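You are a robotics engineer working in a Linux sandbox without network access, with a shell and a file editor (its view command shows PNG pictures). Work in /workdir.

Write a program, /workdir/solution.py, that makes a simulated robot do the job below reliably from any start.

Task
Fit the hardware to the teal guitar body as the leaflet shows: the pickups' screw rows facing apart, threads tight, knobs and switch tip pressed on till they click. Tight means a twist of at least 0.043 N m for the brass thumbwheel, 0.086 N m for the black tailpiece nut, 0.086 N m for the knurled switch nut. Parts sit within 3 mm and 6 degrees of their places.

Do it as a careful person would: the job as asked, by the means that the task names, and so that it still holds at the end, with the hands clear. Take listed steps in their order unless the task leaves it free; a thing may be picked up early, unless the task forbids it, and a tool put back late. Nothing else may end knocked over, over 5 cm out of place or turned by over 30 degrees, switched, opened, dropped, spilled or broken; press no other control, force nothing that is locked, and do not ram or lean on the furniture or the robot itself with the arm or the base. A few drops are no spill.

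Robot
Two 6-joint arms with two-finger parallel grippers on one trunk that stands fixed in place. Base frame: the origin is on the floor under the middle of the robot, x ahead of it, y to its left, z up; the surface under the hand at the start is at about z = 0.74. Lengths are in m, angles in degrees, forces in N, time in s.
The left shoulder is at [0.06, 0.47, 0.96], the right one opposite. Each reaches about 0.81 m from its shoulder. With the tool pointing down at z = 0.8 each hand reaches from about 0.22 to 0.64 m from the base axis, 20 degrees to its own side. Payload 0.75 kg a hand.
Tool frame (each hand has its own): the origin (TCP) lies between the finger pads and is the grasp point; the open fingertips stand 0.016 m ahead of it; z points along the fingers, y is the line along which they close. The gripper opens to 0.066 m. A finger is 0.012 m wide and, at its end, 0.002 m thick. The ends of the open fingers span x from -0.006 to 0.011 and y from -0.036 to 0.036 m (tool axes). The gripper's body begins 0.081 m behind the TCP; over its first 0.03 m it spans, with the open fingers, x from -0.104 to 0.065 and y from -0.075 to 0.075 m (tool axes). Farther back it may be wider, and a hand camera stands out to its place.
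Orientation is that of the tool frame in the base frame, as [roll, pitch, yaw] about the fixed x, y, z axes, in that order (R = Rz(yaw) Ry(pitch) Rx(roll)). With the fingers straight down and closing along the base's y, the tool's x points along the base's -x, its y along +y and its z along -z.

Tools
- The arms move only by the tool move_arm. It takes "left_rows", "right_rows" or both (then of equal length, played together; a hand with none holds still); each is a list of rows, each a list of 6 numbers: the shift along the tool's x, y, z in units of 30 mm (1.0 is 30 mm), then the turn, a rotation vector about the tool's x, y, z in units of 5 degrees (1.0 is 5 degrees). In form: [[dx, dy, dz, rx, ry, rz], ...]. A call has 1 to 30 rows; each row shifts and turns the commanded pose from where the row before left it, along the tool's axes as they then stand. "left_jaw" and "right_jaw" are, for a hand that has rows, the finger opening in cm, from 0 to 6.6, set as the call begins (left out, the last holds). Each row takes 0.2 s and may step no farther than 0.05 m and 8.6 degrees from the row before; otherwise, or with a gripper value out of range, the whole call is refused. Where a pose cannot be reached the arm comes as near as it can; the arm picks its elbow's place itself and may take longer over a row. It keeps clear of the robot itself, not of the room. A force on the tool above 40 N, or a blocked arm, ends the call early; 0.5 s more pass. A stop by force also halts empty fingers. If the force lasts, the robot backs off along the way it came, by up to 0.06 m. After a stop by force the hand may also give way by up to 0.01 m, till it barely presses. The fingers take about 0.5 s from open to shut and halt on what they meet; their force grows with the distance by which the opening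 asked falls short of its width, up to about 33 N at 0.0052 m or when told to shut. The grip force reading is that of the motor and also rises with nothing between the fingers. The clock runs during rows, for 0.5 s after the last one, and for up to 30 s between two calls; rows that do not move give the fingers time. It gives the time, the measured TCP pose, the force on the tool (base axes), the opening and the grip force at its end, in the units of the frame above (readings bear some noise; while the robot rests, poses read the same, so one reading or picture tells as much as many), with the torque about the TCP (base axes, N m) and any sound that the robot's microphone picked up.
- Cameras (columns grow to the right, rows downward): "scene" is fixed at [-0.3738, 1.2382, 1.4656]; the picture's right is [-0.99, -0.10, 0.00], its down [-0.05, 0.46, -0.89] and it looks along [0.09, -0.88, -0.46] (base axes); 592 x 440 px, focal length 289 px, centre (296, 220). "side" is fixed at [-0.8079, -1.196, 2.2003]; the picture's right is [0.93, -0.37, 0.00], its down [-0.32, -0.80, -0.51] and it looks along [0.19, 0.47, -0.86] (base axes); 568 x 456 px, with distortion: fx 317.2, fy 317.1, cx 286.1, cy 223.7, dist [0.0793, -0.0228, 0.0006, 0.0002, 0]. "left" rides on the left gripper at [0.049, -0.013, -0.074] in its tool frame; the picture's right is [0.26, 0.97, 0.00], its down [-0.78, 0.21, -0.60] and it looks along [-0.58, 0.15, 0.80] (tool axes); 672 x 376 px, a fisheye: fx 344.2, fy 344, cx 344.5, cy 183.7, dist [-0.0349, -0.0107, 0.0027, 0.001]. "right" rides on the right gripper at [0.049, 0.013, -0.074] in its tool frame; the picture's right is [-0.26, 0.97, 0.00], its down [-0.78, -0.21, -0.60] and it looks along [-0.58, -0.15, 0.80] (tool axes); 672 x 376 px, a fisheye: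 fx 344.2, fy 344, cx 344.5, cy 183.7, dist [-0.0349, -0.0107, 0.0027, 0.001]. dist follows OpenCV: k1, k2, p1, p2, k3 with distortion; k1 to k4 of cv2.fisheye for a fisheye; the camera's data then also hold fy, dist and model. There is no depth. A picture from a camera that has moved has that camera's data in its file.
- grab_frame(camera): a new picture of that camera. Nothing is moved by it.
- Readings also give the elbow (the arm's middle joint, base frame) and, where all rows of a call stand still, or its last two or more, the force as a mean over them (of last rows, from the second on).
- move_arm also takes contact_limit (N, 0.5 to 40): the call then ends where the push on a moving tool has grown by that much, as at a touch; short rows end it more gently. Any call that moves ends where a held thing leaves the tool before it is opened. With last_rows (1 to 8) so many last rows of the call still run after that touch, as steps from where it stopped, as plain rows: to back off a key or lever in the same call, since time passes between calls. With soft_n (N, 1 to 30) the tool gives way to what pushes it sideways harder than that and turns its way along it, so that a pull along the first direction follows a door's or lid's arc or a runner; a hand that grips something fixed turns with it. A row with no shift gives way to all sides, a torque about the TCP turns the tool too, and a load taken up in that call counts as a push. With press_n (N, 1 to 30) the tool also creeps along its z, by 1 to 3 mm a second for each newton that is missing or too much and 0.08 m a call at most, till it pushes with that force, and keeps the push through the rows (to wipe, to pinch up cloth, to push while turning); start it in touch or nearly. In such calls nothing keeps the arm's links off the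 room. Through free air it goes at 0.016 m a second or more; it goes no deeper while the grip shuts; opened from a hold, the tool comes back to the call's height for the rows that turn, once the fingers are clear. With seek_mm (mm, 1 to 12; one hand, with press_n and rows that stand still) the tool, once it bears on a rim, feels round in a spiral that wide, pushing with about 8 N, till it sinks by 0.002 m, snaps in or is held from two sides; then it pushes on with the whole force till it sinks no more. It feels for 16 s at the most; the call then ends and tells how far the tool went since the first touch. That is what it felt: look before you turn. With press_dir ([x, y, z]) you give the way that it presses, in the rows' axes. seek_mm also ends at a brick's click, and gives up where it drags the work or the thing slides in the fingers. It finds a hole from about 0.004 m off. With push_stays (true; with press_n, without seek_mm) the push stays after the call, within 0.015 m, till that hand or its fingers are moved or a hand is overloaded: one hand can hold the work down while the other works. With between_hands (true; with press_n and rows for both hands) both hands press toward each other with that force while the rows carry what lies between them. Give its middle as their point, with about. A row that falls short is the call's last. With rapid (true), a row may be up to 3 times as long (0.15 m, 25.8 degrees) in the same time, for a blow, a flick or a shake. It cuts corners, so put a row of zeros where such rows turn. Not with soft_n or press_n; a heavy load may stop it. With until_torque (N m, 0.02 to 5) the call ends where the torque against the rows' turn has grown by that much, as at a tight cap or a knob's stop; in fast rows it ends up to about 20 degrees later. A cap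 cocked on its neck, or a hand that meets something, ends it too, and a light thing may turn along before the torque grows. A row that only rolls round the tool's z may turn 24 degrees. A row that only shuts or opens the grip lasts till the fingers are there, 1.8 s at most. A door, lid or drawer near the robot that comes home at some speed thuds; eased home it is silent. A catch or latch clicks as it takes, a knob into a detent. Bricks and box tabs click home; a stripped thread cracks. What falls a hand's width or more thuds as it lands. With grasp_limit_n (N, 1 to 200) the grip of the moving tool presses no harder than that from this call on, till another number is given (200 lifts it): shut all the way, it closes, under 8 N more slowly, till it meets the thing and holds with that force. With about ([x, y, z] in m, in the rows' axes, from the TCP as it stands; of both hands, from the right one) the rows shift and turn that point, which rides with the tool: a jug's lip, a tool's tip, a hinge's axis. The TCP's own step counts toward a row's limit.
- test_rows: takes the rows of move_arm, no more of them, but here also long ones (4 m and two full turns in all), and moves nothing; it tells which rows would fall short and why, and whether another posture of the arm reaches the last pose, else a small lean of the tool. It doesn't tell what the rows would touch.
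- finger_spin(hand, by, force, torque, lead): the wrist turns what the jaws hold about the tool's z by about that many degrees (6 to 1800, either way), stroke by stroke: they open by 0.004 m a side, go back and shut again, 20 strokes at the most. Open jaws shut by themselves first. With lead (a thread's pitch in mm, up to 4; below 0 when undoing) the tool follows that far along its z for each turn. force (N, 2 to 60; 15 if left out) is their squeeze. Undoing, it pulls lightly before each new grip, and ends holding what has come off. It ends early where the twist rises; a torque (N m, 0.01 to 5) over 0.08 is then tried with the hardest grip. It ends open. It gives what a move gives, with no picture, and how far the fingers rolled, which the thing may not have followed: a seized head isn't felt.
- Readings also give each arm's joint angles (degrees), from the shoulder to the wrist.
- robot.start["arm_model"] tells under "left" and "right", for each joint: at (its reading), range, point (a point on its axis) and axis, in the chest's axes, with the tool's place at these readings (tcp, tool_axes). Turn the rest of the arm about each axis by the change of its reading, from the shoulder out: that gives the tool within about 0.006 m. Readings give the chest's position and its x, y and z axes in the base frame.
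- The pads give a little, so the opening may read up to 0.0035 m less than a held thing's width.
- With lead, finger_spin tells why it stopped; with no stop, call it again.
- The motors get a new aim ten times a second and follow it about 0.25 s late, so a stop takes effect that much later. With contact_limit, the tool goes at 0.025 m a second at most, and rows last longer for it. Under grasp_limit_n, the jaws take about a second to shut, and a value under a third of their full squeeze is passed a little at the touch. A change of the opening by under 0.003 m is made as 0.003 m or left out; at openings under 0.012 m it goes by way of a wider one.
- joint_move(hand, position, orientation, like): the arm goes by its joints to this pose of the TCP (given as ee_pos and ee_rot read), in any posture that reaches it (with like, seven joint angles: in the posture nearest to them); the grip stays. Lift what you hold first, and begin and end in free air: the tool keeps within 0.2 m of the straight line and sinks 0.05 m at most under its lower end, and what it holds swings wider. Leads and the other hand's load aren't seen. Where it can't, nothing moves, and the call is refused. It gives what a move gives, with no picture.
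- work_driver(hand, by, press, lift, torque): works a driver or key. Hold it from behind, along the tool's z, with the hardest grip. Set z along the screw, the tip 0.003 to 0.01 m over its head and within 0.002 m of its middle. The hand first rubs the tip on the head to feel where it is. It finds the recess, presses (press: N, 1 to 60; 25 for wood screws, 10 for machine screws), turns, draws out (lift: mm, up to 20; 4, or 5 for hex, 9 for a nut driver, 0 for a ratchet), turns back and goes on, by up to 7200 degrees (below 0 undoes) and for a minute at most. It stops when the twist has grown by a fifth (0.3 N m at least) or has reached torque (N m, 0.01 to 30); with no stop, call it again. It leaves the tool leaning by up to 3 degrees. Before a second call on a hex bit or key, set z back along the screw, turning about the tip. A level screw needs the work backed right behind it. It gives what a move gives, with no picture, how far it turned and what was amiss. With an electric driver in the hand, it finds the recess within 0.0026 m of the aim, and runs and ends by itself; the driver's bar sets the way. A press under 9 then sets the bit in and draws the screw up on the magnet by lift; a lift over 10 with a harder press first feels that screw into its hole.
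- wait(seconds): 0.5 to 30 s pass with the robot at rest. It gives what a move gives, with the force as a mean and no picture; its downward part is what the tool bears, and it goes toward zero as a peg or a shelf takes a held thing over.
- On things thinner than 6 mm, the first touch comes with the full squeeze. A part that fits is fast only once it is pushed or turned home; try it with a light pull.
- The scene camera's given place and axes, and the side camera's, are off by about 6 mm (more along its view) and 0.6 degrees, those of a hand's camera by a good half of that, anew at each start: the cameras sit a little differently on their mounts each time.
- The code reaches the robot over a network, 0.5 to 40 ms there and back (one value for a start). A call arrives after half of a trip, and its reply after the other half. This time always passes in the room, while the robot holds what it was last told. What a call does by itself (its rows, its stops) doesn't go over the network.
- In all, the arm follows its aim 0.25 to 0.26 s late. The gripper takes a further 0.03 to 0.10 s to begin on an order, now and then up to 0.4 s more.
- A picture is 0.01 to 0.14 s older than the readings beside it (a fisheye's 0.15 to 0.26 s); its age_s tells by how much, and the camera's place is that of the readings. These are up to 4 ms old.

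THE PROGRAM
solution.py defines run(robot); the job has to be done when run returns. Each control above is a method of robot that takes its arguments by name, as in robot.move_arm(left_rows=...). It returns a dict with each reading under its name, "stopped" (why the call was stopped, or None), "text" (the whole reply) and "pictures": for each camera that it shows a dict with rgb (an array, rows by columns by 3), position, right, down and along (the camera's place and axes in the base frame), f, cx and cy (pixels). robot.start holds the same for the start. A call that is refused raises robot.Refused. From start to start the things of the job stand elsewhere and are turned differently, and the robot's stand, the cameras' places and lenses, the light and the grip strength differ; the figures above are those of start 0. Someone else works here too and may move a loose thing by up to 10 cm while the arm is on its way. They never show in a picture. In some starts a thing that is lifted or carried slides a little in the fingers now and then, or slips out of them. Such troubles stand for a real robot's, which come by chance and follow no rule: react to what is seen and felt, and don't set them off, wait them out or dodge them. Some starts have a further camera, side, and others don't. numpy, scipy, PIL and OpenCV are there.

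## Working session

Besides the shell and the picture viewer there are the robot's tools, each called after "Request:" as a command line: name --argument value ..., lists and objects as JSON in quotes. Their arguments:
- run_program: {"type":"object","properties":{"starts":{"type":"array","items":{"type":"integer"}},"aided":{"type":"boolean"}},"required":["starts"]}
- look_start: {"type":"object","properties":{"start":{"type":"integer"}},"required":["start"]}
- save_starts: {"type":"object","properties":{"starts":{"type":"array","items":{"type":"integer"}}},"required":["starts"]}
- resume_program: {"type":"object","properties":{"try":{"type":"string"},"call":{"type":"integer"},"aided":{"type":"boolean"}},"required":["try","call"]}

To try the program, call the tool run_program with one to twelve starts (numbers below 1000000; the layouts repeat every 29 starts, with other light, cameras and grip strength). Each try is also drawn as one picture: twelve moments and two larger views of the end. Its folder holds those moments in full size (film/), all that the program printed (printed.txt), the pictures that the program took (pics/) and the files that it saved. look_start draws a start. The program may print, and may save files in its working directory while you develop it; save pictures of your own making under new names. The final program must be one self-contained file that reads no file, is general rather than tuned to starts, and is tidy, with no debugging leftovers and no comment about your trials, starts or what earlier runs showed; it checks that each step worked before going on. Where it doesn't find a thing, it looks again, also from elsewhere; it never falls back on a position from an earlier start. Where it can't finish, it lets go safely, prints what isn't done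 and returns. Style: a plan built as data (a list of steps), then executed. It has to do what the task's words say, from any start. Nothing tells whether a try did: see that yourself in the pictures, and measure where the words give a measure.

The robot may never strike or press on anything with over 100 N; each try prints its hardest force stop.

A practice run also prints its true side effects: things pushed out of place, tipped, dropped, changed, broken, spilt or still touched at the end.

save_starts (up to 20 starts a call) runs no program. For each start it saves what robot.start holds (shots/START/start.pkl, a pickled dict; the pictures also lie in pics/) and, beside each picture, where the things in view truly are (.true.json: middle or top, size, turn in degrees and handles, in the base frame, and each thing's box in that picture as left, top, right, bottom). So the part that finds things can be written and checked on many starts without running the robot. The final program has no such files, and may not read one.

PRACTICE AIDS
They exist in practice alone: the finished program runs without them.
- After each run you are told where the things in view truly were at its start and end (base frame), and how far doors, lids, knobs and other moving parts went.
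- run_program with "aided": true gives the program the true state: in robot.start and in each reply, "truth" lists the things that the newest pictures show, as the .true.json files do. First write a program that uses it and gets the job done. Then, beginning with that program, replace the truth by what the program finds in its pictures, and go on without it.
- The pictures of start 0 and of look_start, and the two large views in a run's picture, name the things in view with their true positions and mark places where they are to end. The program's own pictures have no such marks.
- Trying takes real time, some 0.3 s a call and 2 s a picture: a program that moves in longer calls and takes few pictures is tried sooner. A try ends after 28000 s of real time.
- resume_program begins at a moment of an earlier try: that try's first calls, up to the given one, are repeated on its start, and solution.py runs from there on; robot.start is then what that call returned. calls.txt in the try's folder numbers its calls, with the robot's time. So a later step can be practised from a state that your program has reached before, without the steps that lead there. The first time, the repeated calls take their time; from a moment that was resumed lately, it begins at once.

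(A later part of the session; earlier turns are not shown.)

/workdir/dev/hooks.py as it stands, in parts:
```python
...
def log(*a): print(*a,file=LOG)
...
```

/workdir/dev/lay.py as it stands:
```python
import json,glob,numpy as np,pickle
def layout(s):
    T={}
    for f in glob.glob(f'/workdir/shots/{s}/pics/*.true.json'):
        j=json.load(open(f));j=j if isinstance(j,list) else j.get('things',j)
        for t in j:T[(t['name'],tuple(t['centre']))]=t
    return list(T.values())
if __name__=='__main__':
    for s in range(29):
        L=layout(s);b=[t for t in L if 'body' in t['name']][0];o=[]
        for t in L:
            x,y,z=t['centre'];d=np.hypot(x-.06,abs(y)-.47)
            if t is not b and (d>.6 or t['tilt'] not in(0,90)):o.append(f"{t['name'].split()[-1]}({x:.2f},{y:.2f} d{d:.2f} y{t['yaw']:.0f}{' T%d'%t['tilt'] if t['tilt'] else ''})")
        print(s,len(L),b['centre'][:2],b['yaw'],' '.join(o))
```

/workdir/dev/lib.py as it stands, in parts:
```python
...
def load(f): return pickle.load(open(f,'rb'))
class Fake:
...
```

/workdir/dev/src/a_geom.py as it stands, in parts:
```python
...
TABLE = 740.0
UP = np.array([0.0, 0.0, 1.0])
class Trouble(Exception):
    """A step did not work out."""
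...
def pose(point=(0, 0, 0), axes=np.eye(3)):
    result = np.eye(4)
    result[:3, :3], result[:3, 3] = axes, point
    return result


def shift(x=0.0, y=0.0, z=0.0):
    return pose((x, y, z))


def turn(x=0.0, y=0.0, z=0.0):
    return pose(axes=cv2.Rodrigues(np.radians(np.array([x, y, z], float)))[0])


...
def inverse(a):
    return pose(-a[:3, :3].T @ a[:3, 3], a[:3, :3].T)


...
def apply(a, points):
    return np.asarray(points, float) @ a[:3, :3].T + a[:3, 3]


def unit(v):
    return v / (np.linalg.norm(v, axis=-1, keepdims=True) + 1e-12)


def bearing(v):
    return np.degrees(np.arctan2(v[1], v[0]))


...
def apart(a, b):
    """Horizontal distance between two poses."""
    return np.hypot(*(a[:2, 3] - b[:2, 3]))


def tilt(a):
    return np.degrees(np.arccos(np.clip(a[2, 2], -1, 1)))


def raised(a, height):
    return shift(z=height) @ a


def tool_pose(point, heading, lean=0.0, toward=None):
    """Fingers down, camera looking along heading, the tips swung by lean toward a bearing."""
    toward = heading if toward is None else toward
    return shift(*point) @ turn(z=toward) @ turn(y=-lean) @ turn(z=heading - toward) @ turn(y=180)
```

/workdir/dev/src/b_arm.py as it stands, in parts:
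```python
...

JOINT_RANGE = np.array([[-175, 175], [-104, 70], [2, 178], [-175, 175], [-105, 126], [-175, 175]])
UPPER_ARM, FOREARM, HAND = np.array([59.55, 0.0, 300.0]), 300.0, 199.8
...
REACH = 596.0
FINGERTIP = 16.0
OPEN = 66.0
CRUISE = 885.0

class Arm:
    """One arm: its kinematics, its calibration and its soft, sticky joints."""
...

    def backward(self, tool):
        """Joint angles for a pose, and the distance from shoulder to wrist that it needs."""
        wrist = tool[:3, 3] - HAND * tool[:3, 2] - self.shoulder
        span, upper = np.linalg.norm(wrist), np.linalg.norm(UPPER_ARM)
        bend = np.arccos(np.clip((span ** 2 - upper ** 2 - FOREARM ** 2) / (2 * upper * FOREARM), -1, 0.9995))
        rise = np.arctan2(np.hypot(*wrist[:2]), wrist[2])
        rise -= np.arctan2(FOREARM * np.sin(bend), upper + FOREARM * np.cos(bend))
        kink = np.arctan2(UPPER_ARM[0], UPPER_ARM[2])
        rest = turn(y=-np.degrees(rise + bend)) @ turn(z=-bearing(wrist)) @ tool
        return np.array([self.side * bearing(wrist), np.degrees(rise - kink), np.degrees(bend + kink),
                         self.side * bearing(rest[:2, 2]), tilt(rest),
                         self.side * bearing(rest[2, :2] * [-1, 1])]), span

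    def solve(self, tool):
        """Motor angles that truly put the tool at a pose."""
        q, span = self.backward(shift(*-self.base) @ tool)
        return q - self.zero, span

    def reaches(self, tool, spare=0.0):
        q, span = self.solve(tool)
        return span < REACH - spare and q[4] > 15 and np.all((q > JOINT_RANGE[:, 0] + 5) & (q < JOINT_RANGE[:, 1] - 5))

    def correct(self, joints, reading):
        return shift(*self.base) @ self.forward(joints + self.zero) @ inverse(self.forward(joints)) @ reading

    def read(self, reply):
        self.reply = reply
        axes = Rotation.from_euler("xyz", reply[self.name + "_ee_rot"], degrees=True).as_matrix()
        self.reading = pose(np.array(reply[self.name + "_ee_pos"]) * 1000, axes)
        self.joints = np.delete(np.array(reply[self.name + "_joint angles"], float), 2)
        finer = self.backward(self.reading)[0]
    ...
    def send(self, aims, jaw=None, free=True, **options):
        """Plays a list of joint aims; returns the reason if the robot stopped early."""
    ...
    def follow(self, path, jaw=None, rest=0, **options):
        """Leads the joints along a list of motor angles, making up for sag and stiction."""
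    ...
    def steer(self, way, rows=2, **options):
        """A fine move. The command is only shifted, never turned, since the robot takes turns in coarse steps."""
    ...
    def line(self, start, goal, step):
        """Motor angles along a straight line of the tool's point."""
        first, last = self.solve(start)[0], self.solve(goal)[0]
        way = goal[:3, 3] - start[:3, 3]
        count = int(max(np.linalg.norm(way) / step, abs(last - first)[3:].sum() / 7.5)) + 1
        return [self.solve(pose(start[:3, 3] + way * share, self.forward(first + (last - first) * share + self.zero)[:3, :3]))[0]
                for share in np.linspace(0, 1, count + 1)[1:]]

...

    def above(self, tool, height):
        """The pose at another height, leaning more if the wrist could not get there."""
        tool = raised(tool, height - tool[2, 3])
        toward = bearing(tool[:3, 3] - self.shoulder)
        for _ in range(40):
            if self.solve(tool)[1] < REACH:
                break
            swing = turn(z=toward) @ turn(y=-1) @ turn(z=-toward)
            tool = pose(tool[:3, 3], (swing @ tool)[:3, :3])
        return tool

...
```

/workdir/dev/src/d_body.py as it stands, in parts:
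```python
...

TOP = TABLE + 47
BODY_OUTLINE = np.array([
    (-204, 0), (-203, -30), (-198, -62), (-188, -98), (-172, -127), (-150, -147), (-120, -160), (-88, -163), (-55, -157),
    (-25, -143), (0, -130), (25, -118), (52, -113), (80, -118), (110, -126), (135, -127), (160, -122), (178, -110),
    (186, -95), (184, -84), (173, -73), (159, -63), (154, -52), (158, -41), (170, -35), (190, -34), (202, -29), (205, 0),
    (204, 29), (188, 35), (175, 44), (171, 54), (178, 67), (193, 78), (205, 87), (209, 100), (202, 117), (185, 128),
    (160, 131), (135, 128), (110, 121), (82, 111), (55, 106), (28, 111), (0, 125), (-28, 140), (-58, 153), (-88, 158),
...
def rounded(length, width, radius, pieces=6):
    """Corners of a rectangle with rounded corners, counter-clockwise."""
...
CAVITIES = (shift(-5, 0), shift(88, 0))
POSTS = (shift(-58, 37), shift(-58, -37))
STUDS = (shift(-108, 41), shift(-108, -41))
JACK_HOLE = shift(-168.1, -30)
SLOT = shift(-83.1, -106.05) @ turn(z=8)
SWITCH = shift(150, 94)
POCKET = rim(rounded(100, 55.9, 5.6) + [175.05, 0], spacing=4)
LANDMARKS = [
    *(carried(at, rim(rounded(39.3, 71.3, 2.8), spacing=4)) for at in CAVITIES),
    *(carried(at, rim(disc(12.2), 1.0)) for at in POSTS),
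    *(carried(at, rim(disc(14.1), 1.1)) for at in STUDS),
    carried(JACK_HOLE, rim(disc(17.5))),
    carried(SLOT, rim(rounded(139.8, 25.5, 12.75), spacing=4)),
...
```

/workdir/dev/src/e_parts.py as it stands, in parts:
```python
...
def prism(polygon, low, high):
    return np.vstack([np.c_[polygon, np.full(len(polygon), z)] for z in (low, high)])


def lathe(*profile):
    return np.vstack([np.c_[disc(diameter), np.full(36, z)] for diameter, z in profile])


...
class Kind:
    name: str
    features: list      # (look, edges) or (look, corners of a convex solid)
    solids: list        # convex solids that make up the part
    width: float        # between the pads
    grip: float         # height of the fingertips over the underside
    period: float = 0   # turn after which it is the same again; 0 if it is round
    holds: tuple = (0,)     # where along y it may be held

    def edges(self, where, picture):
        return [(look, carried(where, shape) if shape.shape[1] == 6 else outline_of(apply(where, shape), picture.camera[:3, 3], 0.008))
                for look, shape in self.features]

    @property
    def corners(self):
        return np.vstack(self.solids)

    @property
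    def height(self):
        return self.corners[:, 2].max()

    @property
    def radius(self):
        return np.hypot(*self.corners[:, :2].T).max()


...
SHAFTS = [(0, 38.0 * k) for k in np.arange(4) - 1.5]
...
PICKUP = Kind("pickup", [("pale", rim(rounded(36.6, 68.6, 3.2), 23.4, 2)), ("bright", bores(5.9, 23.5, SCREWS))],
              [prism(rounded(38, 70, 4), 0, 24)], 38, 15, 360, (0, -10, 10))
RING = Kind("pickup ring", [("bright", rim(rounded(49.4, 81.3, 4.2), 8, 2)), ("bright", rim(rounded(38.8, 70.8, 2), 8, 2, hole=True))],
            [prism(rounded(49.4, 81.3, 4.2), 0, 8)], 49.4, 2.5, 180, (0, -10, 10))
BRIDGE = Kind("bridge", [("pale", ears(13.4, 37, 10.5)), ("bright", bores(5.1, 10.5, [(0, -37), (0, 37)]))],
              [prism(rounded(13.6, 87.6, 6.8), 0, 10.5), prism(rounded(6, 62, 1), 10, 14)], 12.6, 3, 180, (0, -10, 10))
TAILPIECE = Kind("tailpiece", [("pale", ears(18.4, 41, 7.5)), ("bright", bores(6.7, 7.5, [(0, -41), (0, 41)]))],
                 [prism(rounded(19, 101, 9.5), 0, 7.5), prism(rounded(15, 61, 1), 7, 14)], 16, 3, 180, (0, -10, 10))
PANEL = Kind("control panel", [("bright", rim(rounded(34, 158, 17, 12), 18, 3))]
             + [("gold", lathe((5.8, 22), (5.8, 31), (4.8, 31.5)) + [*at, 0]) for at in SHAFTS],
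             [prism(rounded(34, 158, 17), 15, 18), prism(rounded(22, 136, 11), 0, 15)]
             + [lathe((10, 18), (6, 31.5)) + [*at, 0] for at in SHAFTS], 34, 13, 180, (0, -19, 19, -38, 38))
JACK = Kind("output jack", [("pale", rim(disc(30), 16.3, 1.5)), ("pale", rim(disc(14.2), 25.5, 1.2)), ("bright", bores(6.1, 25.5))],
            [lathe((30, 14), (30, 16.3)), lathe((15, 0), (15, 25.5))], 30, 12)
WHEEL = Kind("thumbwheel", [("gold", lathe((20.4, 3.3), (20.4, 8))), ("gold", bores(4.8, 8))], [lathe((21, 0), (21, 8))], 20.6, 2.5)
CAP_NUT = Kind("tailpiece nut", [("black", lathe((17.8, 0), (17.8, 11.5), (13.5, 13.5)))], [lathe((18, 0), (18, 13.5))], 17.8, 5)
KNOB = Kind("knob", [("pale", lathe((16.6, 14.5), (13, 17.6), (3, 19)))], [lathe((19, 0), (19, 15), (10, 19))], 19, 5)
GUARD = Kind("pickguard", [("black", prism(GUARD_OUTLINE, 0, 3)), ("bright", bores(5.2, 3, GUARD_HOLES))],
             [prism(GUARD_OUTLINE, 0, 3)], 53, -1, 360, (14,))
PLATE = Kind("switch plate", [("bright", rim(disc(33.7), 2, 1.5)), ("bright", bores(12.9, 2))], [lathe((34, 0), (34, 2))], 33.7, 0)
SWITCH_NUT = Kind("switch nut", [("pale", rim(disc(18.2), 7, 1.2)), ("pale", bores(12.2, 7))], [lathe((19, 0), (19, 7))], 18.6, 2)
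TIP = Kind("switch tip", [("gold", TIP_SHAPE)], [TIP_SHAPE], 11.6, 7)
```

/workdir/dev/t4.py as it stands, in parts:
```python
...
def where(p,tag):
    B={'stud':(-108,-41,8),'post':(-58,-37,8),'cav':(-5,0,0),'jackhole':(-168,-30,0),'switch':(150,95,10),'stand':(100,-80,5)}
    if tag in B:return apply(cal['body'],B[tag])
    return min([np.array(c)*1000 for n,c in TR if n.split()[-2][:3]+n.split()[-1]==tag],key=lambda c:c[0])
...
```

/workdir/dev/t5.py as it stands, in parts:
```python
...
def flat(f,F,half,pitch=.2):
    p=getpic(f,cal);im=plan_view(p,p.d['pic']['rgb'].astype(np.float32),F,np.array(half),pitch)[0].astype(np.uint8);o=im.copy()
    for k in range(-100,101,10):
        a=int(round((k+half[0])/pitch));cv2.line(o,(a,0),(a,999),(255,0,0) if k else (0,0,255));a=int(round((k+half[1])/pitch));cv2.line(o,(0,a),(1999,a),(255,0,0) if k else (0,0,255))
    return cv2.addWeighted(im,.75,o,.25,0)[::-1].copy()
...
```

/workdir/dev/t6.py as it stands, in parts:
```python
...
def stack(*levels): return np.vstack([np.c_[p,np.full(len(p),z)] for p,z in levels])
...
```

Request:
resume_program --try "011_start0" --call 122 --aided true

```text
start 0: the program ran to its end; ended at 282 s after 50 calls; force stops 0; side effects: gb wheel1 is still touched; picture: runs/016_start0/film.png
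truly, at the start (base frame, m): teal guitar body middle [0.447, 0.027, 0.776], turned -90.0 degrees; covered pickup middle [0.292, 0.309, 0.752], turned 105.0 degrees; cream pickup ring middle [0.463, 0.3, 0.744], turned -97.0 degrees; covered pickup middle [0.344, 0.398, 0.752], turned 30.0 degrees; cream pickup ring middle [0.47, 0.389, 0.744], turned -80.0 degrees; six-saddle bridge middle [0.551, 0.368, 0.747], turned -11.0 degrees; chrome tailpiece middle [0.614, 0.359, 0.747], turned 169.0 degrees; cream control panel middle [0.326, -0.385, 0.756], turned 45.0 degrees; output jack middle [0.644, -0.309, 0.753], turned -110.0 degrees; round switch plate middle [0.46, -0.433, 0.741], turned -93.0 degrees; black pickguard middle [0.573, -0.277, 0.749], turned -90.0 degrees; black tailpiece nut middle [0.424, -0.337, 0.747], turned -110.0 degrees; brass thumbwheel middle [0.509, -0.347, 0.744], turned -87.0 degrees; black tailpiece nut middle [0.687, -0.363, 0.747], turned 33.0 degrees; chrome dome knob middle [0.41, -0.264, 0.75], turned 108.0 degrees; chrome dome knob middle [0.624, -0.443, 0.75], turned -29.0 degrees
truly, at the end (base frame, m): teal guitar body middle [0.449, 0.026, 0.776], turned -90.0 degrees; covered pickup middle [0.45, 0.034, 0.787], turned 90.0 degrees; cream pickup ring middle [0.45, 0.033, 0.791], turned -90.0 degrees; covered pickup middle [0.344, 0.398, 0.752], turned 30.0 degrees; cream pickup ring middle [0.47, 0.389, 0.744], turned -80.0 degrees; six-saddle bridge middle [0.551, 0.368, 0.747], turned -11.0 degrees; chrome tailpiece middle [0.614, 0.359, 0.747], turned 169.0 degrees; cream control panel middle [0.326, -0.385, 0.756], turned 45.0 degrees; output jack middle [0.644, -0.309, 0.753], turned -110.0 degrees; round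 switch plate middle [0.46, -0.433, 0.741], turned -93.0 degrees; black pickguard middle [0.573, -0.277, 0.749], turned -90.0 degrees; brass thumbwheel middle [0.569, -0.448, 0.744], turned -114.0 degrees; brass thumbwheel middle [0.413, 0.087, 0.793], turned 0.0 degrees; black tailpiece nut middle [0.687, -0.363, 0.747], turned 33.0 degrees; chrome dome knob middle [0.41, -0.264, 0.75], turned 108.0 degrees; chrome dome knob middle [0.624, -0.443, 0.75], turned -29.0 degrees
```

```bash
cd /workdir; cat runs/016_start0/log.txt | cut -c1-300
```

```text
  see thumbwheel [-0.03  0.11 -1.26 -0.   -0.   -0.  ] 54 91
[([0.411, 0.088, 0.797], -48.0, 0)]
steer [ 0.57 -0.71  1.06] t183 gap 28.8 ff 0 F [3.7, -3.8, 5.1]
steer [ 0.09 -0.52  0.77] t184 gap 28.8 ff 0 F [2.0, -2.9, 4.9]
steer [-0.72  0.27 -0.92] t185 gap 28.8 ff 0 F [4.5, -5.3, 3.9]
0 back [-0.72  1.36 -3.31] [-0.43  1.55  1.63 -0.06 -0.28 -0.03] t187 gap 28.8 ff 0 F [4.3, -6.2, 2.8]
  steer [ 0.76 -1.53  3.  ]
  turned [ 1.73 -1.11  1.41] [ 0.34  2.22 -0.67  0.08  0.06 -0.01] -149.4 t193 gap 18.8 ff 10 F [-9.2, 11.1, 1.1] 
  see thumbwheel [ 0.34 -0.3  -1.72  0.    0.    0.  ] 58 93
   [([0.411, 0.088, 0.797], 5.0, 0)] [-0.19 -0.31  5.03]
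1 back [ 1.57 -2.32  2.84] [-0.26  2.18 -0.36  0.06  0.14  0.06] t198 gap 28.8 ff 0 F [-6.1, 6.3, 1.6]
  steer [0.23 0.04 0.66]
  turned [ 0.37 -0.23 -1.68] [ 0.1  -0.04  1.25 -0.09 -0.31 -0.08] -149.4 t204 gap 18.8 ff 9 F [9.4, -10.1, 0.9] 
  see thumbwheel [ 0.08 -0.06 -0.27 -0.    0.   -0.  ] 60 95
   [([0.41, 0.088, 0.796], 50.0, 0)] [-0.25 -0.39  4.75]
2 back [-0.29  1.84 -1.26] [ 0.1  -0.11  0.23  0.06 -0.11  0.01] t209 gap 28.8 ff 0 F [2.6, -2.6, -1.1]
  steer [-1.37  0.74 -1.17]
  turned [ 0.95 -0.62  0.21] [0.52 1.79 0.9  0.08 0.31 0.  ] -149.8 t216 gap 19.2 ff 9 F [-8.6, 10.7, 0.2] 
  see thumbwheel [-0.06 -0.05 -1.09  0.    0.   -0.  ] 58 95
   [([0.41, 0.088, 0.795], 96.0, 0)] [-0.3  -0.33  3.67]
3 back [-0.72 -2.94  1.82] [-0.12  0.93  0.19  0.09 -0.27  0.03] t220 gap 29.2 ff 0 F [0.1, -0.4, 0.9]
  steer [ 0.34  0.13 -0.07]
  turned [-0.13 -0.26 -1.39] [-0.21  0.91  0.41 -0.03  0.03 -0.09] -149.4 t227 gap 20.0 ff 10 F [1.6, -2.3, -0.6] 
  see thumbwheel [-0.11 -0.2  -0.4   0.    0.   -0.  ] 50 96
   [([0.41, 0.088, 0.795], 152.0, 0)] [-0.5  -0.22  3.26]
4 back [ 0.73  1.94 -0.78] [ 0.29  0.03 -0.36 -0.07  0.29  0.01] t231 gap 29.2 ff 0 F [-0.8, 1.8, -2.1]
  steer [-0.64  0.04 -0.38]
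  turned [ 0.05 -0.34  0.01] [ 0.37  2.23  2.26 -0.03 -0.47 -0.05] -149.6 t237 gap 19.0 ff 10 F [7.1, -8.0, 5.0] 
  see thumbwheel [-0.11 -0.03 -0.84 -0.    0.   -0.  ] 55 95
   [([0.41, 0.088, 0.794], -131.0, 0)] [-0.53 -0.11  2.42]
5 back [ 0.05 -1.02  1.14] [ 0.37  1.19 -0.58 -0.09 -0.2  -0.04] t242 gap 28.8 ff 0 F [-3.3, 4.7, 0.7]
  steer [ 0.55 -0.61  1.13]
  turned [-0.04 -0.04 -0.45] [-0.14  0.4   0.48 -0.08 -0.14 -0.08] -149.9 t248 gap 20.0 ff 10 F [2.9, -4.5, -1.3] 
  see thumbwheel [ 0.13  0.02 -0.83  0.    0.   -0.  ] 48 95
   [([0.41, 0.088, 0.793], -73.0, 0)] [-0.52 -0.24  1.59]
6 back [0.13 1.25 0.39] [ 0.3   0.9  -1.01 -0.09  0.35 -0.03] t253 gap 29.2 ff 0 F [-5.7, 7.2, -1.2]
  steer [-0.75  0.35  0.09]
  turned [-1.62  0.36 -2.04] [-0.09  1.59 -0.16  0.09  0.49  0.01] -149.7 t259 gap 19.0 ff 10 F [-7.8, 9.9, -0.2] 
  see thumbwheel [-0.13 -0.54 -0.77  0.   -0.   -0.  ] 50 98
   [([0.41, 0.088, 0.793], 4.0, 0)] [-1.06 -0.11  0.82]
7 back [-1.71  0.35 -1.26] [0.42 0.03 0.29 0.08 0.13 0.04] t264 gap 29.0 ff 0 F [2.5, -1.5, -1.4]
  steer [ 0.16  1.54 -1.15]
  turned [ 3.72 -0.78  0.68] [ 0.07  0.61  0.04 -0.14 -0.18 -0.18] -149.4 t271 gap 18.6 ff 12 F [3.7, -2.6, 0.6] 
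  see thumbwheel [-0.98 -0.43  0.25  0.   -0.    0.  ] 52 93
   [([0.409, 0.089, 0.793], -48.0, 0)] [-1.49  0.86  1.07]
8 back [2.18 0.58 0.07] [ 0.05  1.04  0.95  0.05 -0.36  0.04] t275 gap 28.6 ff 0 F [3.6, -3.8, 1.7]
  steer [0.46 0.34 0.11]
  turned [-9.4  -5.16  1.52] [ 0.1   1.2   0.09 -0.09  0.31 -0.  ] -12.8 t280 gap 0.0 ff 19 F [-1.8, 2.4, 0.0] n row 13 (left hand): the held thing left the tool; the commanded pose is now the measured one
  see thumbwheel [ 0.27  0.03 11.65 -0.    0.    0.  ] 15 23
   [([0.413, 0.087, 0.793], 0.0, 0)] [-1.46  0.59 12.72]
```

```bash
cd /workdir; python3 - <<'E'
s=open('dev/src/b_arm.py').read()
i=s.index('    def backward(self, tool):');j=s.index('    def correct(self')
s=s[:i]+'''    def backward(self, tool):
        """Joint angles for a pose or an array of poses, and the distance from shoulder to wrist that it needs."""
        wrist = tool[..., :3, 3] - HAND * tool[..., :3, 2] - self.shoulder
        span, upper = np.linalg.norm(wrist, axis=-1), np.linalg.norm(UPPER_ARM)
        bend = np.arccos(np.clip((span ** 2 - upper ** 2 - FOREARM ** 2) / (2 * upper * FOREARM), -1, 0.9995))
        swing = np.arctan2(wrist[..., 1], wrist[..., 0])
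        rise = np.arccos(wrist[..., 2] / span) - np.arctan2(FOREARM * np.sin(bend), upper + FOREARM * np.cos(bend))
        kink = np.arctan2(UPPER_ARM[0], UPPER_ARM[2])
        across = np.stack([-np.sin(swing), np.cos(swing), 0 * swing], -1)
        ahead = np.stack([np.cos(swing) * np.sin(rise + bend), np.sin(swing) * np.sin(rise + bend), np.cos(rise + bend)], -1)
        rest = np.stack([np.cross(across, ahead), across, ahead], -2) @ tool[..., :3, :3]
        angles = [self.side * swing, rise - kink, bend + kink, self.side * np.arctan2(rest[..., 1, 2], rest[..., 0, 2]),
                  np.arccos(np.clip(rest[..., 2, 2], -1, 1)), self.side * np.arctan2(rest[..., 2, 1], -rest[..., 2, 0])]
        return np.degrees(np.stack(angles, -1)), span

    def solve(self, tool):
        """Motor angles that truly put the tool at a pose."""
        q, span = self.backward(shift(*-self.base) @ tool)
        return q - self.zero, span

    def effort(self, tools):
        """How awkward each of an array of poses is; infinite where the arm cannot work."""
        q, span = self.solve(tools)
        span = np.maximum(span, self.solve(raised(tools, 25))[1])
        lean = np.degrees(np.arccos(np.clip(-tools[..., 2, 2], -1, 1)))
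        cost = (lean / 20) ** 2 + (np.maximum(span - 565, 0) / 20) ** 2 + 0.6 * (q[..., 5] / 160) ** 2
        able = (span < REACH) & (lean < 52) & (q > JOINT_RANGE[:, 0]).all(-1) & (q < JOINT_RANGE[:, 1]).all(-1)
        return np.where(able, cost, np.inf)

'''+s[j:]
s=s.replace('JOINT_RANGE = np.array([[-175, 175], [-104, 70], [2, 178], [-175, 175], [-105, 126], [-175, 175]])','JOINT_RANGE = np.array([[-100, 100], [-95, 68], [15, 172], [-100, 100], [18, 120], [-165, 165]])')
i=s.index('    def above(self');
s=s[:i]+'''    def miss(self, goal):
        return goal[:3, 3] - self.tool[:3, 3]

    def settle(self, goal, across=0.4, height=1.5, tries=4, **options):
        """Steers until the tool's point is at a pose within the given margins."""
        for _ in range(tries):
            way = self.miss(goal)
            if np.hypot(*way[:2]) < across and abs(way[2]) < height:
                break
            self.steer(way, rows=max(2, int(np.linalg.norm(way) / 2.5)), **options)
            log('    steer', -self.miss(goal).round(2))  # dev

    def within_reach(self, tool):
        """The same point, with the tool leaning more if the wrist could not get there."""
        toward = bearing(tool[:3, 3] - self.shoulder)
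        swing = turn(z=toward) @ turn(y=-1) @ turn(z=-toward)
        for _ in range(50):
            if self.solve(tool)[1] < REACH:
                break
            tool = pose(tool[:3, 3], (swing @ tool)[:3, :3])
        return tool

    def travel(self, goal, hang=FINGERTIP, **options):
        """Up, across and down to a pose; hang is how far the fingers or their load reach below the tool's point."""
        here, level = self.tool, CRUISE + hang
        via = [self.within_reach(raised(a, level - a[2, 3])) for a in (here, goal) if a[2, 3] < level - 3]
        path = [q for a, b in zip([here] + via, via + [goal]) for q in self.line(a, b, 14 if apart(a, b) < 5 else 32)]
        if self.follow(path, **options):
            raise Trouble(f"the {self.name} arm was stopped on its way: {self.reply['stopped']}")

    def park(self):
        spot = tool_pose((300, -430 * self.side, 930), 0)
        if apart(self.tool, spot) > 15:
            self.travel(spot)

    def set_jaw(self, gap, rows=2, **options):
        self.send([self.aim] * rows, gap, **options)

    def roll(self, angle, wait=0, **options):
        """Turns the last joint alone, after some rows at rest that give the fingers time."""
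        return self.send([self.aim] * wait + [np.r_[self.aim[:5], angle]], **options)


'''
s=s.replace('CRUISE = 885.0','CRUISE = 836.0')
open('dev/src/b_arm.py','w').write(s)

s=open('dev/src/e_parts.py').read()
s=s.replace('''    holds: tuple = (0,)     # where along y it may be held
''','''    holds: tuple = (0,)     # where along y it may be held
    upright: tuple = None   # for a part on its side: its kind when it stands, and that kind's frame in this one
''')
s=s.rstrip('\n')+'''


def on_its_side(kind):
    frame = shift(z=kind.radius) @ turn(x=90) @ shift(z=-kind.height / 2)
    features = [(look, apply(frame, shape)) for look, shape in kind.features if shape.shape[1] == 3]
    return Kind(kind.name, features, [apply(frame, solid) for solid in kind.solids], kind.width, 1, 360, upright=(kind, frame))


LYING_TIP = on_its_side(TIP)


@dataclass(eq=False)
class Thing:
    kind: Kind
    pose: np.ndarray
    aboard: bool = False    # on the guitar body
    fitted: bool = False
    held: np.ndarray = None     # its pose in the frame of the tool that holds it

    @property
    def top(self):
        return apply(self.pose, self.kind.corners)[:, 2].max()


'''
open('dev/src/e_parts.py','w').write(s)
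s=open('dev/src/d_body.py').read()
s=s.replace('''SWITCH = shift(150, 94)''','''SWITCH = shift(150, 94)
STANDOFFS = (shift(54.5, -77.8), shift(130.1, -93.9), shift(112, -62.7))''')
open('dev/src/d_body.py','w').write(s)
E
cat > dev/src/g_plan.py <<'E'
# ---------------------------------------------------------------- choosing grasps

PAD = 3.0   # the middle of the pads, along the tool's x
FIXTURES = [*((at, 5, 22) for at in POSTS), *((at, 7, 18) for at in STUDS), *((at, 11, 15) for at in STANDOFFS), (SWITCH, 13, 23)]


def hand_points(gap):
    """Points on the fingers and under the gripper's body that must stay clear."""
    fingers = [(x, side * (gap / 2 + y), FINGERTIP - back) for back in (0, 4, 9, 16, 26, 40) for side in (-1, 1)
               for x in np.linspace(-1.4 - 0.37 * back, 8.3 + 0.21 * back, 3) for y in (0, 2 + 0.43 * back)]
    return np.array(fingers + [(x, y, -72) for x in (-104, -60, 0, 35, 70) for y in (-60, -30, 0, 30, 60)])


class Relief:
    """The height of everything known on the table, cell by cell."""
    PITCH, CORNER, CELLS = 1.5, np.array([0, -800]), (700, 1070)

    def __init__(self, body, things):
        self.heights = np.full(self.CELLS, TABLE, np.float32)
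        for x in range(LEAFLET_FOOT, 900, 5):
            self.paint(apply(shift(x + 20, body[1, 3]), prism(rounded(40, 430, 1), 0, 0)), TABLE + 12 + 1.85 * (x - LEAFLET_FOOT))
        self.paint(apply(body, prism(BODY_OUTLINE, 0, 0)[:len(BODY_OUTLINE)]), TOP, convex=False)
        for mark in LANDMARKS:
            self.paint(apply(body, mark[:, :3]), TOP - 0.01)
        self.paint(apply(body, prism(rounded(260, 90, 1) + [-90, 140], 0, 0)), TOP - 0.01)
        solids = [apply(body @ at, lathe((width, height))) for at, width, height in FIXTURES]
        solids += [apply(thing.pose, solid) for thing in things for solid in thing.kind.solids]
        for solid in sorted(solids, key=lambda corners: corners[:, 2].max()):
            self.paint(solid, solid[:, 2].max())
        self.flat = ndimage.distance_transform_edt(self.heights == TOP) * self.PITCH

    def paint(self, corners, height, convex=True):
        cells = np.round((corners[:, 1::-1] - self.CORNER[::-1]) / self.PITCH * 8).astype(np.int32)
        cv2.fillPoly(self.heights, [cv2.convexHull(cells) if convex else cells], float(height), shift=3)

    def cells(self, points):
        cells = np.clip(np.round((points[..., :2] - self.CORNER) / self.PITCH).astype(int), 0, np.array(self.CELLS) - 1)
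        return cells[..., 0], cells[..., 1]

    def clearance(self, tools, gap):
        """For an array of tool poses, the least height of the hand over what lies under it."""
        points = hand_points(gap) @ tools[..., :3, :3].swapaxes(-1, -2) + tools[..., None, :3, 3]
        return (points[..., 2] - self.heights[self.cells(points)]).min(-1)

    def room(self, places, kind):
        """For an array of part poses, how far the part stays from anything but the flat top of the body."""
        outline = np.vstack([kind.corners * [share, share, 0] for share in (1, 0.8, 0.6, 0.4, 0.2)])
        return self.flat[self.cells(outline @ places[..., :3, :3].swapaxes(-1, -2) + places[..., None, :3, 3])].min(-1)


def pinch(kind, heading, lean, hold=0.0, pad=PAD):
    """The tool's pose in the frame of a part that it holds."""
    depth = min((kind.height - kind.grip) / 2, 5)
    tool = tool_pose((0, hold, 0), heading, lean) @ shift(-pad, 0, depth - FINGERTIP)
    return raised(tool, kind.grip - apply(tool, [(8.3, 0, FINGERTIP), (-1.4, 0, FINGERTIP)])[:, 2].min())


def grasps(kind, rough):
    """Ways to hold a part, with their costs. Rough ones meet it askew and only serve to fetch it nearer."""
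    leans = (0, 7, 14, 21, 28, 35, 42, 48) if rough or kind.upright else (0, 7, 14, 21, 28, 35, 41)
    limit = 32 if kind.width > 30 else 48
    askew = [(skew * limit, roll) for skew in (-1, -0.5, 0, 0.5, 1) for roll in (-8, 0, 8)] if rough else [(0, 0)]
    poses, costs = [], []
    for heading, lean, hold, (skew, roll) in itertools.product(
            (90, -90) if kind.period == 360 else (90,), sorted({*leans, *(-a for a in leans)}), kind.holds, askew):
        poses.append(raised(pinch(kind, heading + skew, lean, hold) @ turn(x=roll), abs(roll) * kind.width / 80))
        costs.append((hold / 30) ** 2 + abs(skew) / 8 + abs(roll) / 2)
    return np.array(poses), np.array(costs)


def alike(kind, place, arm):
    """All poses in which a part looks the same as in this one."""
    if kind.period:
        return np.array([place @ turn(z=angle) for angle in np.arange(0, 360, kind.period)])
    start = bearing(place[:3, 3] - arm.shoulder) - bearing(place[:2, 0])
    return np.array([place @ turn(z=start + angle) for angle in range(0, 360, 15)])


def efforts(arm, relief, tools, gap, fitting=False):
    cost = arm.effort(tools)
    able = np.isfinite(cost)
    cost[able] += np.where(relief.clearance(tools[able], gap) < -0.6, np.inf,
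                           np.where(relief.clearance(tools[able], gap + 8) < -0.6, 1.5, 0))
    if fitting:
        sight = np.degrees(np.arccos(np.clip(-tools[..., 2, :3] @ unit(UP * 10 - arm.mount[:3, 3]), -1, 1)))
        cost = 1.5 * cost + (np.maximum(sight - 35, 0) / 16) ** 2
    return cost


@dataclass
class Leg:
    """One pick and carry."""
    cost: float
    arm: Arm = None
    start: np.ndarray = None    # the part's pose, among those that look alike
    grasp: np.ndarray = None
    ends: np.ndarray = None     # poses at which it may be put
    extras: np.ndarray = None   # what each of them costs later on
    last: bool = True
    rough: bool = False


def best_leg(arms, relief, kind, start, ends_for, extras=0.0, fitting=False, rough=False):
    """The cheapest way to take a part from start to one of the poses that ends_for(arm) lists."""
    holds, costs = grasps(kind, rough)
    best = Leg(np.inf)
    for arm in arms:
        starts, ends = alike(kind, start, arm), ends_for(arm)
        first = efforts(arm, relief, starts[:, None] @ holds, kind.width + 8) + costs
        good = np.argsort(first.min(0))[:40]
        good = good[np.isfinite(first.min(0)[good])]
        if len(good) and len(ends):
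            later = np.repeat(extras, len(ends) // np.size(extras))
            total = first.min(0)[good] + (efforts(arm, relief, ends[:, None] @ holds[good], kind.width + 5, fitting) + later[:, None]).min(0)
            pick = good[total.argmin()]
            if total.min() < best.cost:
                best = Leg(total.min(), arm, starts[first[:, pick].argmin()], holds[pick], ends, later, rough=rough)
    return best


def spare_places(relief, body, kind):
    """Poses on the free, flat part of the body's top where a part can be put down for a while."""
    turns = range(0, int(kind.period), 30) if kind.period else (0,)
    places = np.array([body @ shift(x, y) @ turn(z=angle) for x in range(-180, 181, 9) for y in range(-140, 101, 9) for angle in turns])
    room = relief.room(places, kind)
    chosen = []
    for index in np.argsort(-np.minimum(room, 25) + 0.02 * places[:, 0, 3], kind="stable"):
        place = places[index]
        if room[index] < 7 or len(chosen) > 60:
            break
        if all(apart(place, other) > (45 if kind.period else 25) or place[:3, 0] @ other[:3, 0] < 0.99 for other in chosen):
            chosen.append(place)
    return chosen


def route(arms, relief, body, thing, goal):
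    """The next leg on a part's way to a goal: straight there, or to a spare place where it is taken anew."""
    kind = thing.kind
    if kind.upright:
        standing, frame = kind.upright
        places = spare_places(relief, body, standing)
        onward = np.array([best_leg(arms, relief, standing, place, lambda arm: alike(standing, goal, arm)[:], fitting=True).cost for place in places])
        places = [places[index] for index in np.argsort(onward)[:6]]
        options = dict(ends_for=lambda arm: np.vstack([alike(standing, place, arm) for place in places]) @ inverse(frame),
                       extras=np.sort(onward)[:6])
    else:
        options = dict(ends_for=lambda arm: alike(kind, goal, arm), fitting=True)
    direct = best_leg(arms, relief, kind, thing.pose, **options)
    if direct.cost < (16 if kind.upright else 5):
        return direct
    stops = spare_places(relief, body, kind)
    extras = np.array([best_leg(arms, relief, kind, stop, **options).cost for stop in stops]) + (8 if thing.aboard else 3)
    for rough in (False, True)[:2 if kind.period else 1]:
        detour = best_leg(arms, relief, kind, thing.pose, lambda arm: np.vstack([alike(kind, stop, arm) for stop in stops] or [np.zeros((0, 4, 4))]),
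                          extras, rough=rough)
        detour.last = False
        if np.isfinite(min(direct.cost, detour.cost)):
            return min(direct, detour, key=lambda leg: leg.cost)
    raise Trouble(f"no arm can bring the {kind.name} to its place")


E
sed -i 's/^TOP = TABLE + 47/TOP = TABLE + 47\nLEAFLET_FOOT = 665/' dev/src/d_body.py
cat > dev/p1.py <<'E'
from lib import *
from lay import layout
import time
st=load('runs/010_start0/001l_cal.pkl')['read'];A=[Arm(Fake(st),h) for h in('left','right')]
K={'pickup':PICKUP,'ring':RING,'bridge':BRIDGE,'tailpiece':TAILPIECE,'panel':PANEL,'jack':JACK,'thumbwheel':WHEEL,'nut':CAP_NUT,'knob':KNOB,'pickguard':GUARD,'plate':PLATE,'tip':LYING_TIP}
def world(s):
    L=layout(s);b=[t for t in L if 'body' in t['name']][0];B=shift(b['centre'][0]*1000,b['centre'][1]*1000,TOP)@turn(z=b['yaw']);T=[]
    for t in L:
        k=SWITCH_NUT if 'switch nut' in t['name'] else K.get(t['name'].split()[-1])
        if k:T.append(Thing(k,shift(t['centre'][0]*1000,t['centre'][1]*1000,748 if k is GUARD else 740)@turn(z=t['yaw']-(90 if k in(PANEL,GUARD) else 0))))
    return B,T
PS=SLOT@turn(z=90)@shift(z=-15)
SEATS=[(PICKUP,CAVITIES[0]@turn(z=180)@shift(z=-12),0),(PICKUP,CAVITIES[1]@shift(z=-12),0),(RING,CAVITIES[0],1),(RING,CAVITIES[1],1),*[(WHEEL,p@shift(z=2),12) for p in POSTS],(BRIDGE,shift(-58,0,10),1),(TAILPIECE,shift(-108,0,1.5),1),*[(CAP_NUT,p@shift(z=9),4) for p in STUDS],(JACK,JACK_HOLE@shift(z=-14),3),(PANEL,PS,3),*[(KNOB,PS@shift(*s,21),0) for s in SHAFTS],(GUARD,shift(92,-85,5.8)@turn(z=-90),1),(PLATE,SWITCH,1),(SWITCH_NUT,SWITCH@shift(z=2),2),(LYING_TIP,SWITCH@shift(z=13),0)]
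if __name__=='__main__':
  rng=np.random.default_rng(0)
  for s in map(int,sys.argv[1:]):
    B,T=world(s);o=[];t0=time.time()
    for k,seat,lg in SEATS:
        c=[t for t in T if t.kind is k and not t.fitted]
        if not c:
            while True:
                p=shift(rng.uniform(280,740),rng.uniform(-500,B[1,3]-260),740)@turn(z=rng.uniform(0,360))
                if all(apart(p,t.pose)>t.kind.radius+30 for t in T) and np.hypot(p[0,3]-60,p[1,3]+470)<720:break
            c=[Thing(k,p)];T+=c
        t=c[0];w=k.name[:2]+k.name[-2:]+':'
        try:
          for i in range(5):
            R=Relief(B,[x for x in T if x is not t]);leg=route(A,R,B,t,raised(B@seat,lg));G=leg.start@leg.grasp
            c=efforts(leg.arm,R,leg.ends@leg.grasp,k.width+5,leg.last and not t.kind.upright)+leg.extras;e=leg.ends[c.argmin()];E=e@leg.grasp
            w+='%s%s%.0f>%.0f '%(leg.arm.name[0].upper(),'*'*leg.rough,180-tilt(G),(180-tilt(E))*np.sign(-E[2,0]))
            t.pose=e;t.aboard=True
            if leg.last and t.kind.upright:t.pose=e@t.kind.upright[1];t.kind=t.kind.upright[0]
            elif leg.last:break
        except Trouble as e:w+='FAIL '
        t.pose=B@seat;t.fitted=True;o.append(w)
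    print(s,'%.0fs'%(time.time()-t0),*o,flush=True)
E
python3 dev/p1.py 0 14 19 26
```

```text
0 10s piup:L7>7  piup:L7>7 R0>0  ping:L7>7  ping:L35>-35  thel:R0>0 L7>7  thel:R0>0 L0>0  brge:L0>0  tace:L0>0  taut:R0>0 L0>0  taut:R21>21 L0>0  ouck:R14>14 L0>0  coel:R14>-14  knob:R7>7  knob:R14>14  knob:R0>0 L0>0  knob:R28>28 L0>0  pird:R0>0  swte:R7>7  swut:R14>14  swip:R42>-48 R7>7 
14 11s piup:L0>0  piup:FAIL  ping:L0>0  ping:L14>-14  thel:R0>0 L0>0  thel:R0>0 L0>0  brge:L0>0  tace:L0>0  taut:R0>0 L0>0  taut:R0>0 L0>0  ouck:R0>0 L7>7  coel:R21>-21  knob:R14>14  knob:R21>-21  knob:R0>0 L0>0  knob:R0>0 L0>0  pird:R0>0  swte:R14>14  swut:R35>-35  swip:R7>-7 R42>-48 R7>7 
19 12s piup:L14>14 R21>-21  piup:L14>-14 R7>7  ping:L28>-28  ping:L14>-14 R28>-28  thel:R0>0 L21>21  thel:R21>-21  brge:L*21>-21 L14>-14  tace:L7>7  taut:R7>7 L14>14  taut:R28>28 L0>0  ouck:R0>0 L14>14  coel:R14>-14  knob:R7>7  knob:R14>14  knob:R21>-21  knob:R7>7 L0>0  pird:R0>0  swte:R14>14  swut:R14>14  swip:R35>-35 L42>-48 R14>14 
26 9s piup:L0>0  piup:L7>7  ping:L0>0  ping:L7>7  thel:L0>0  thel:R7>7 L0>0  brge:L0>0  tace:L41>-41  taut:R14>14 L0>0  taut:R41>41 L0>0  ouck:R7>7 L0>0  coel:L*35>-35 L0>0  knob:R7>7 L0>0  knob:R7>7 L0>0  knob:R7>7 L0>0  knob:R7>7 L0>0  pird:R7>7  swte:R21>-21  swut:R21>-21  swip:R42>-48 R21>-21 
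```

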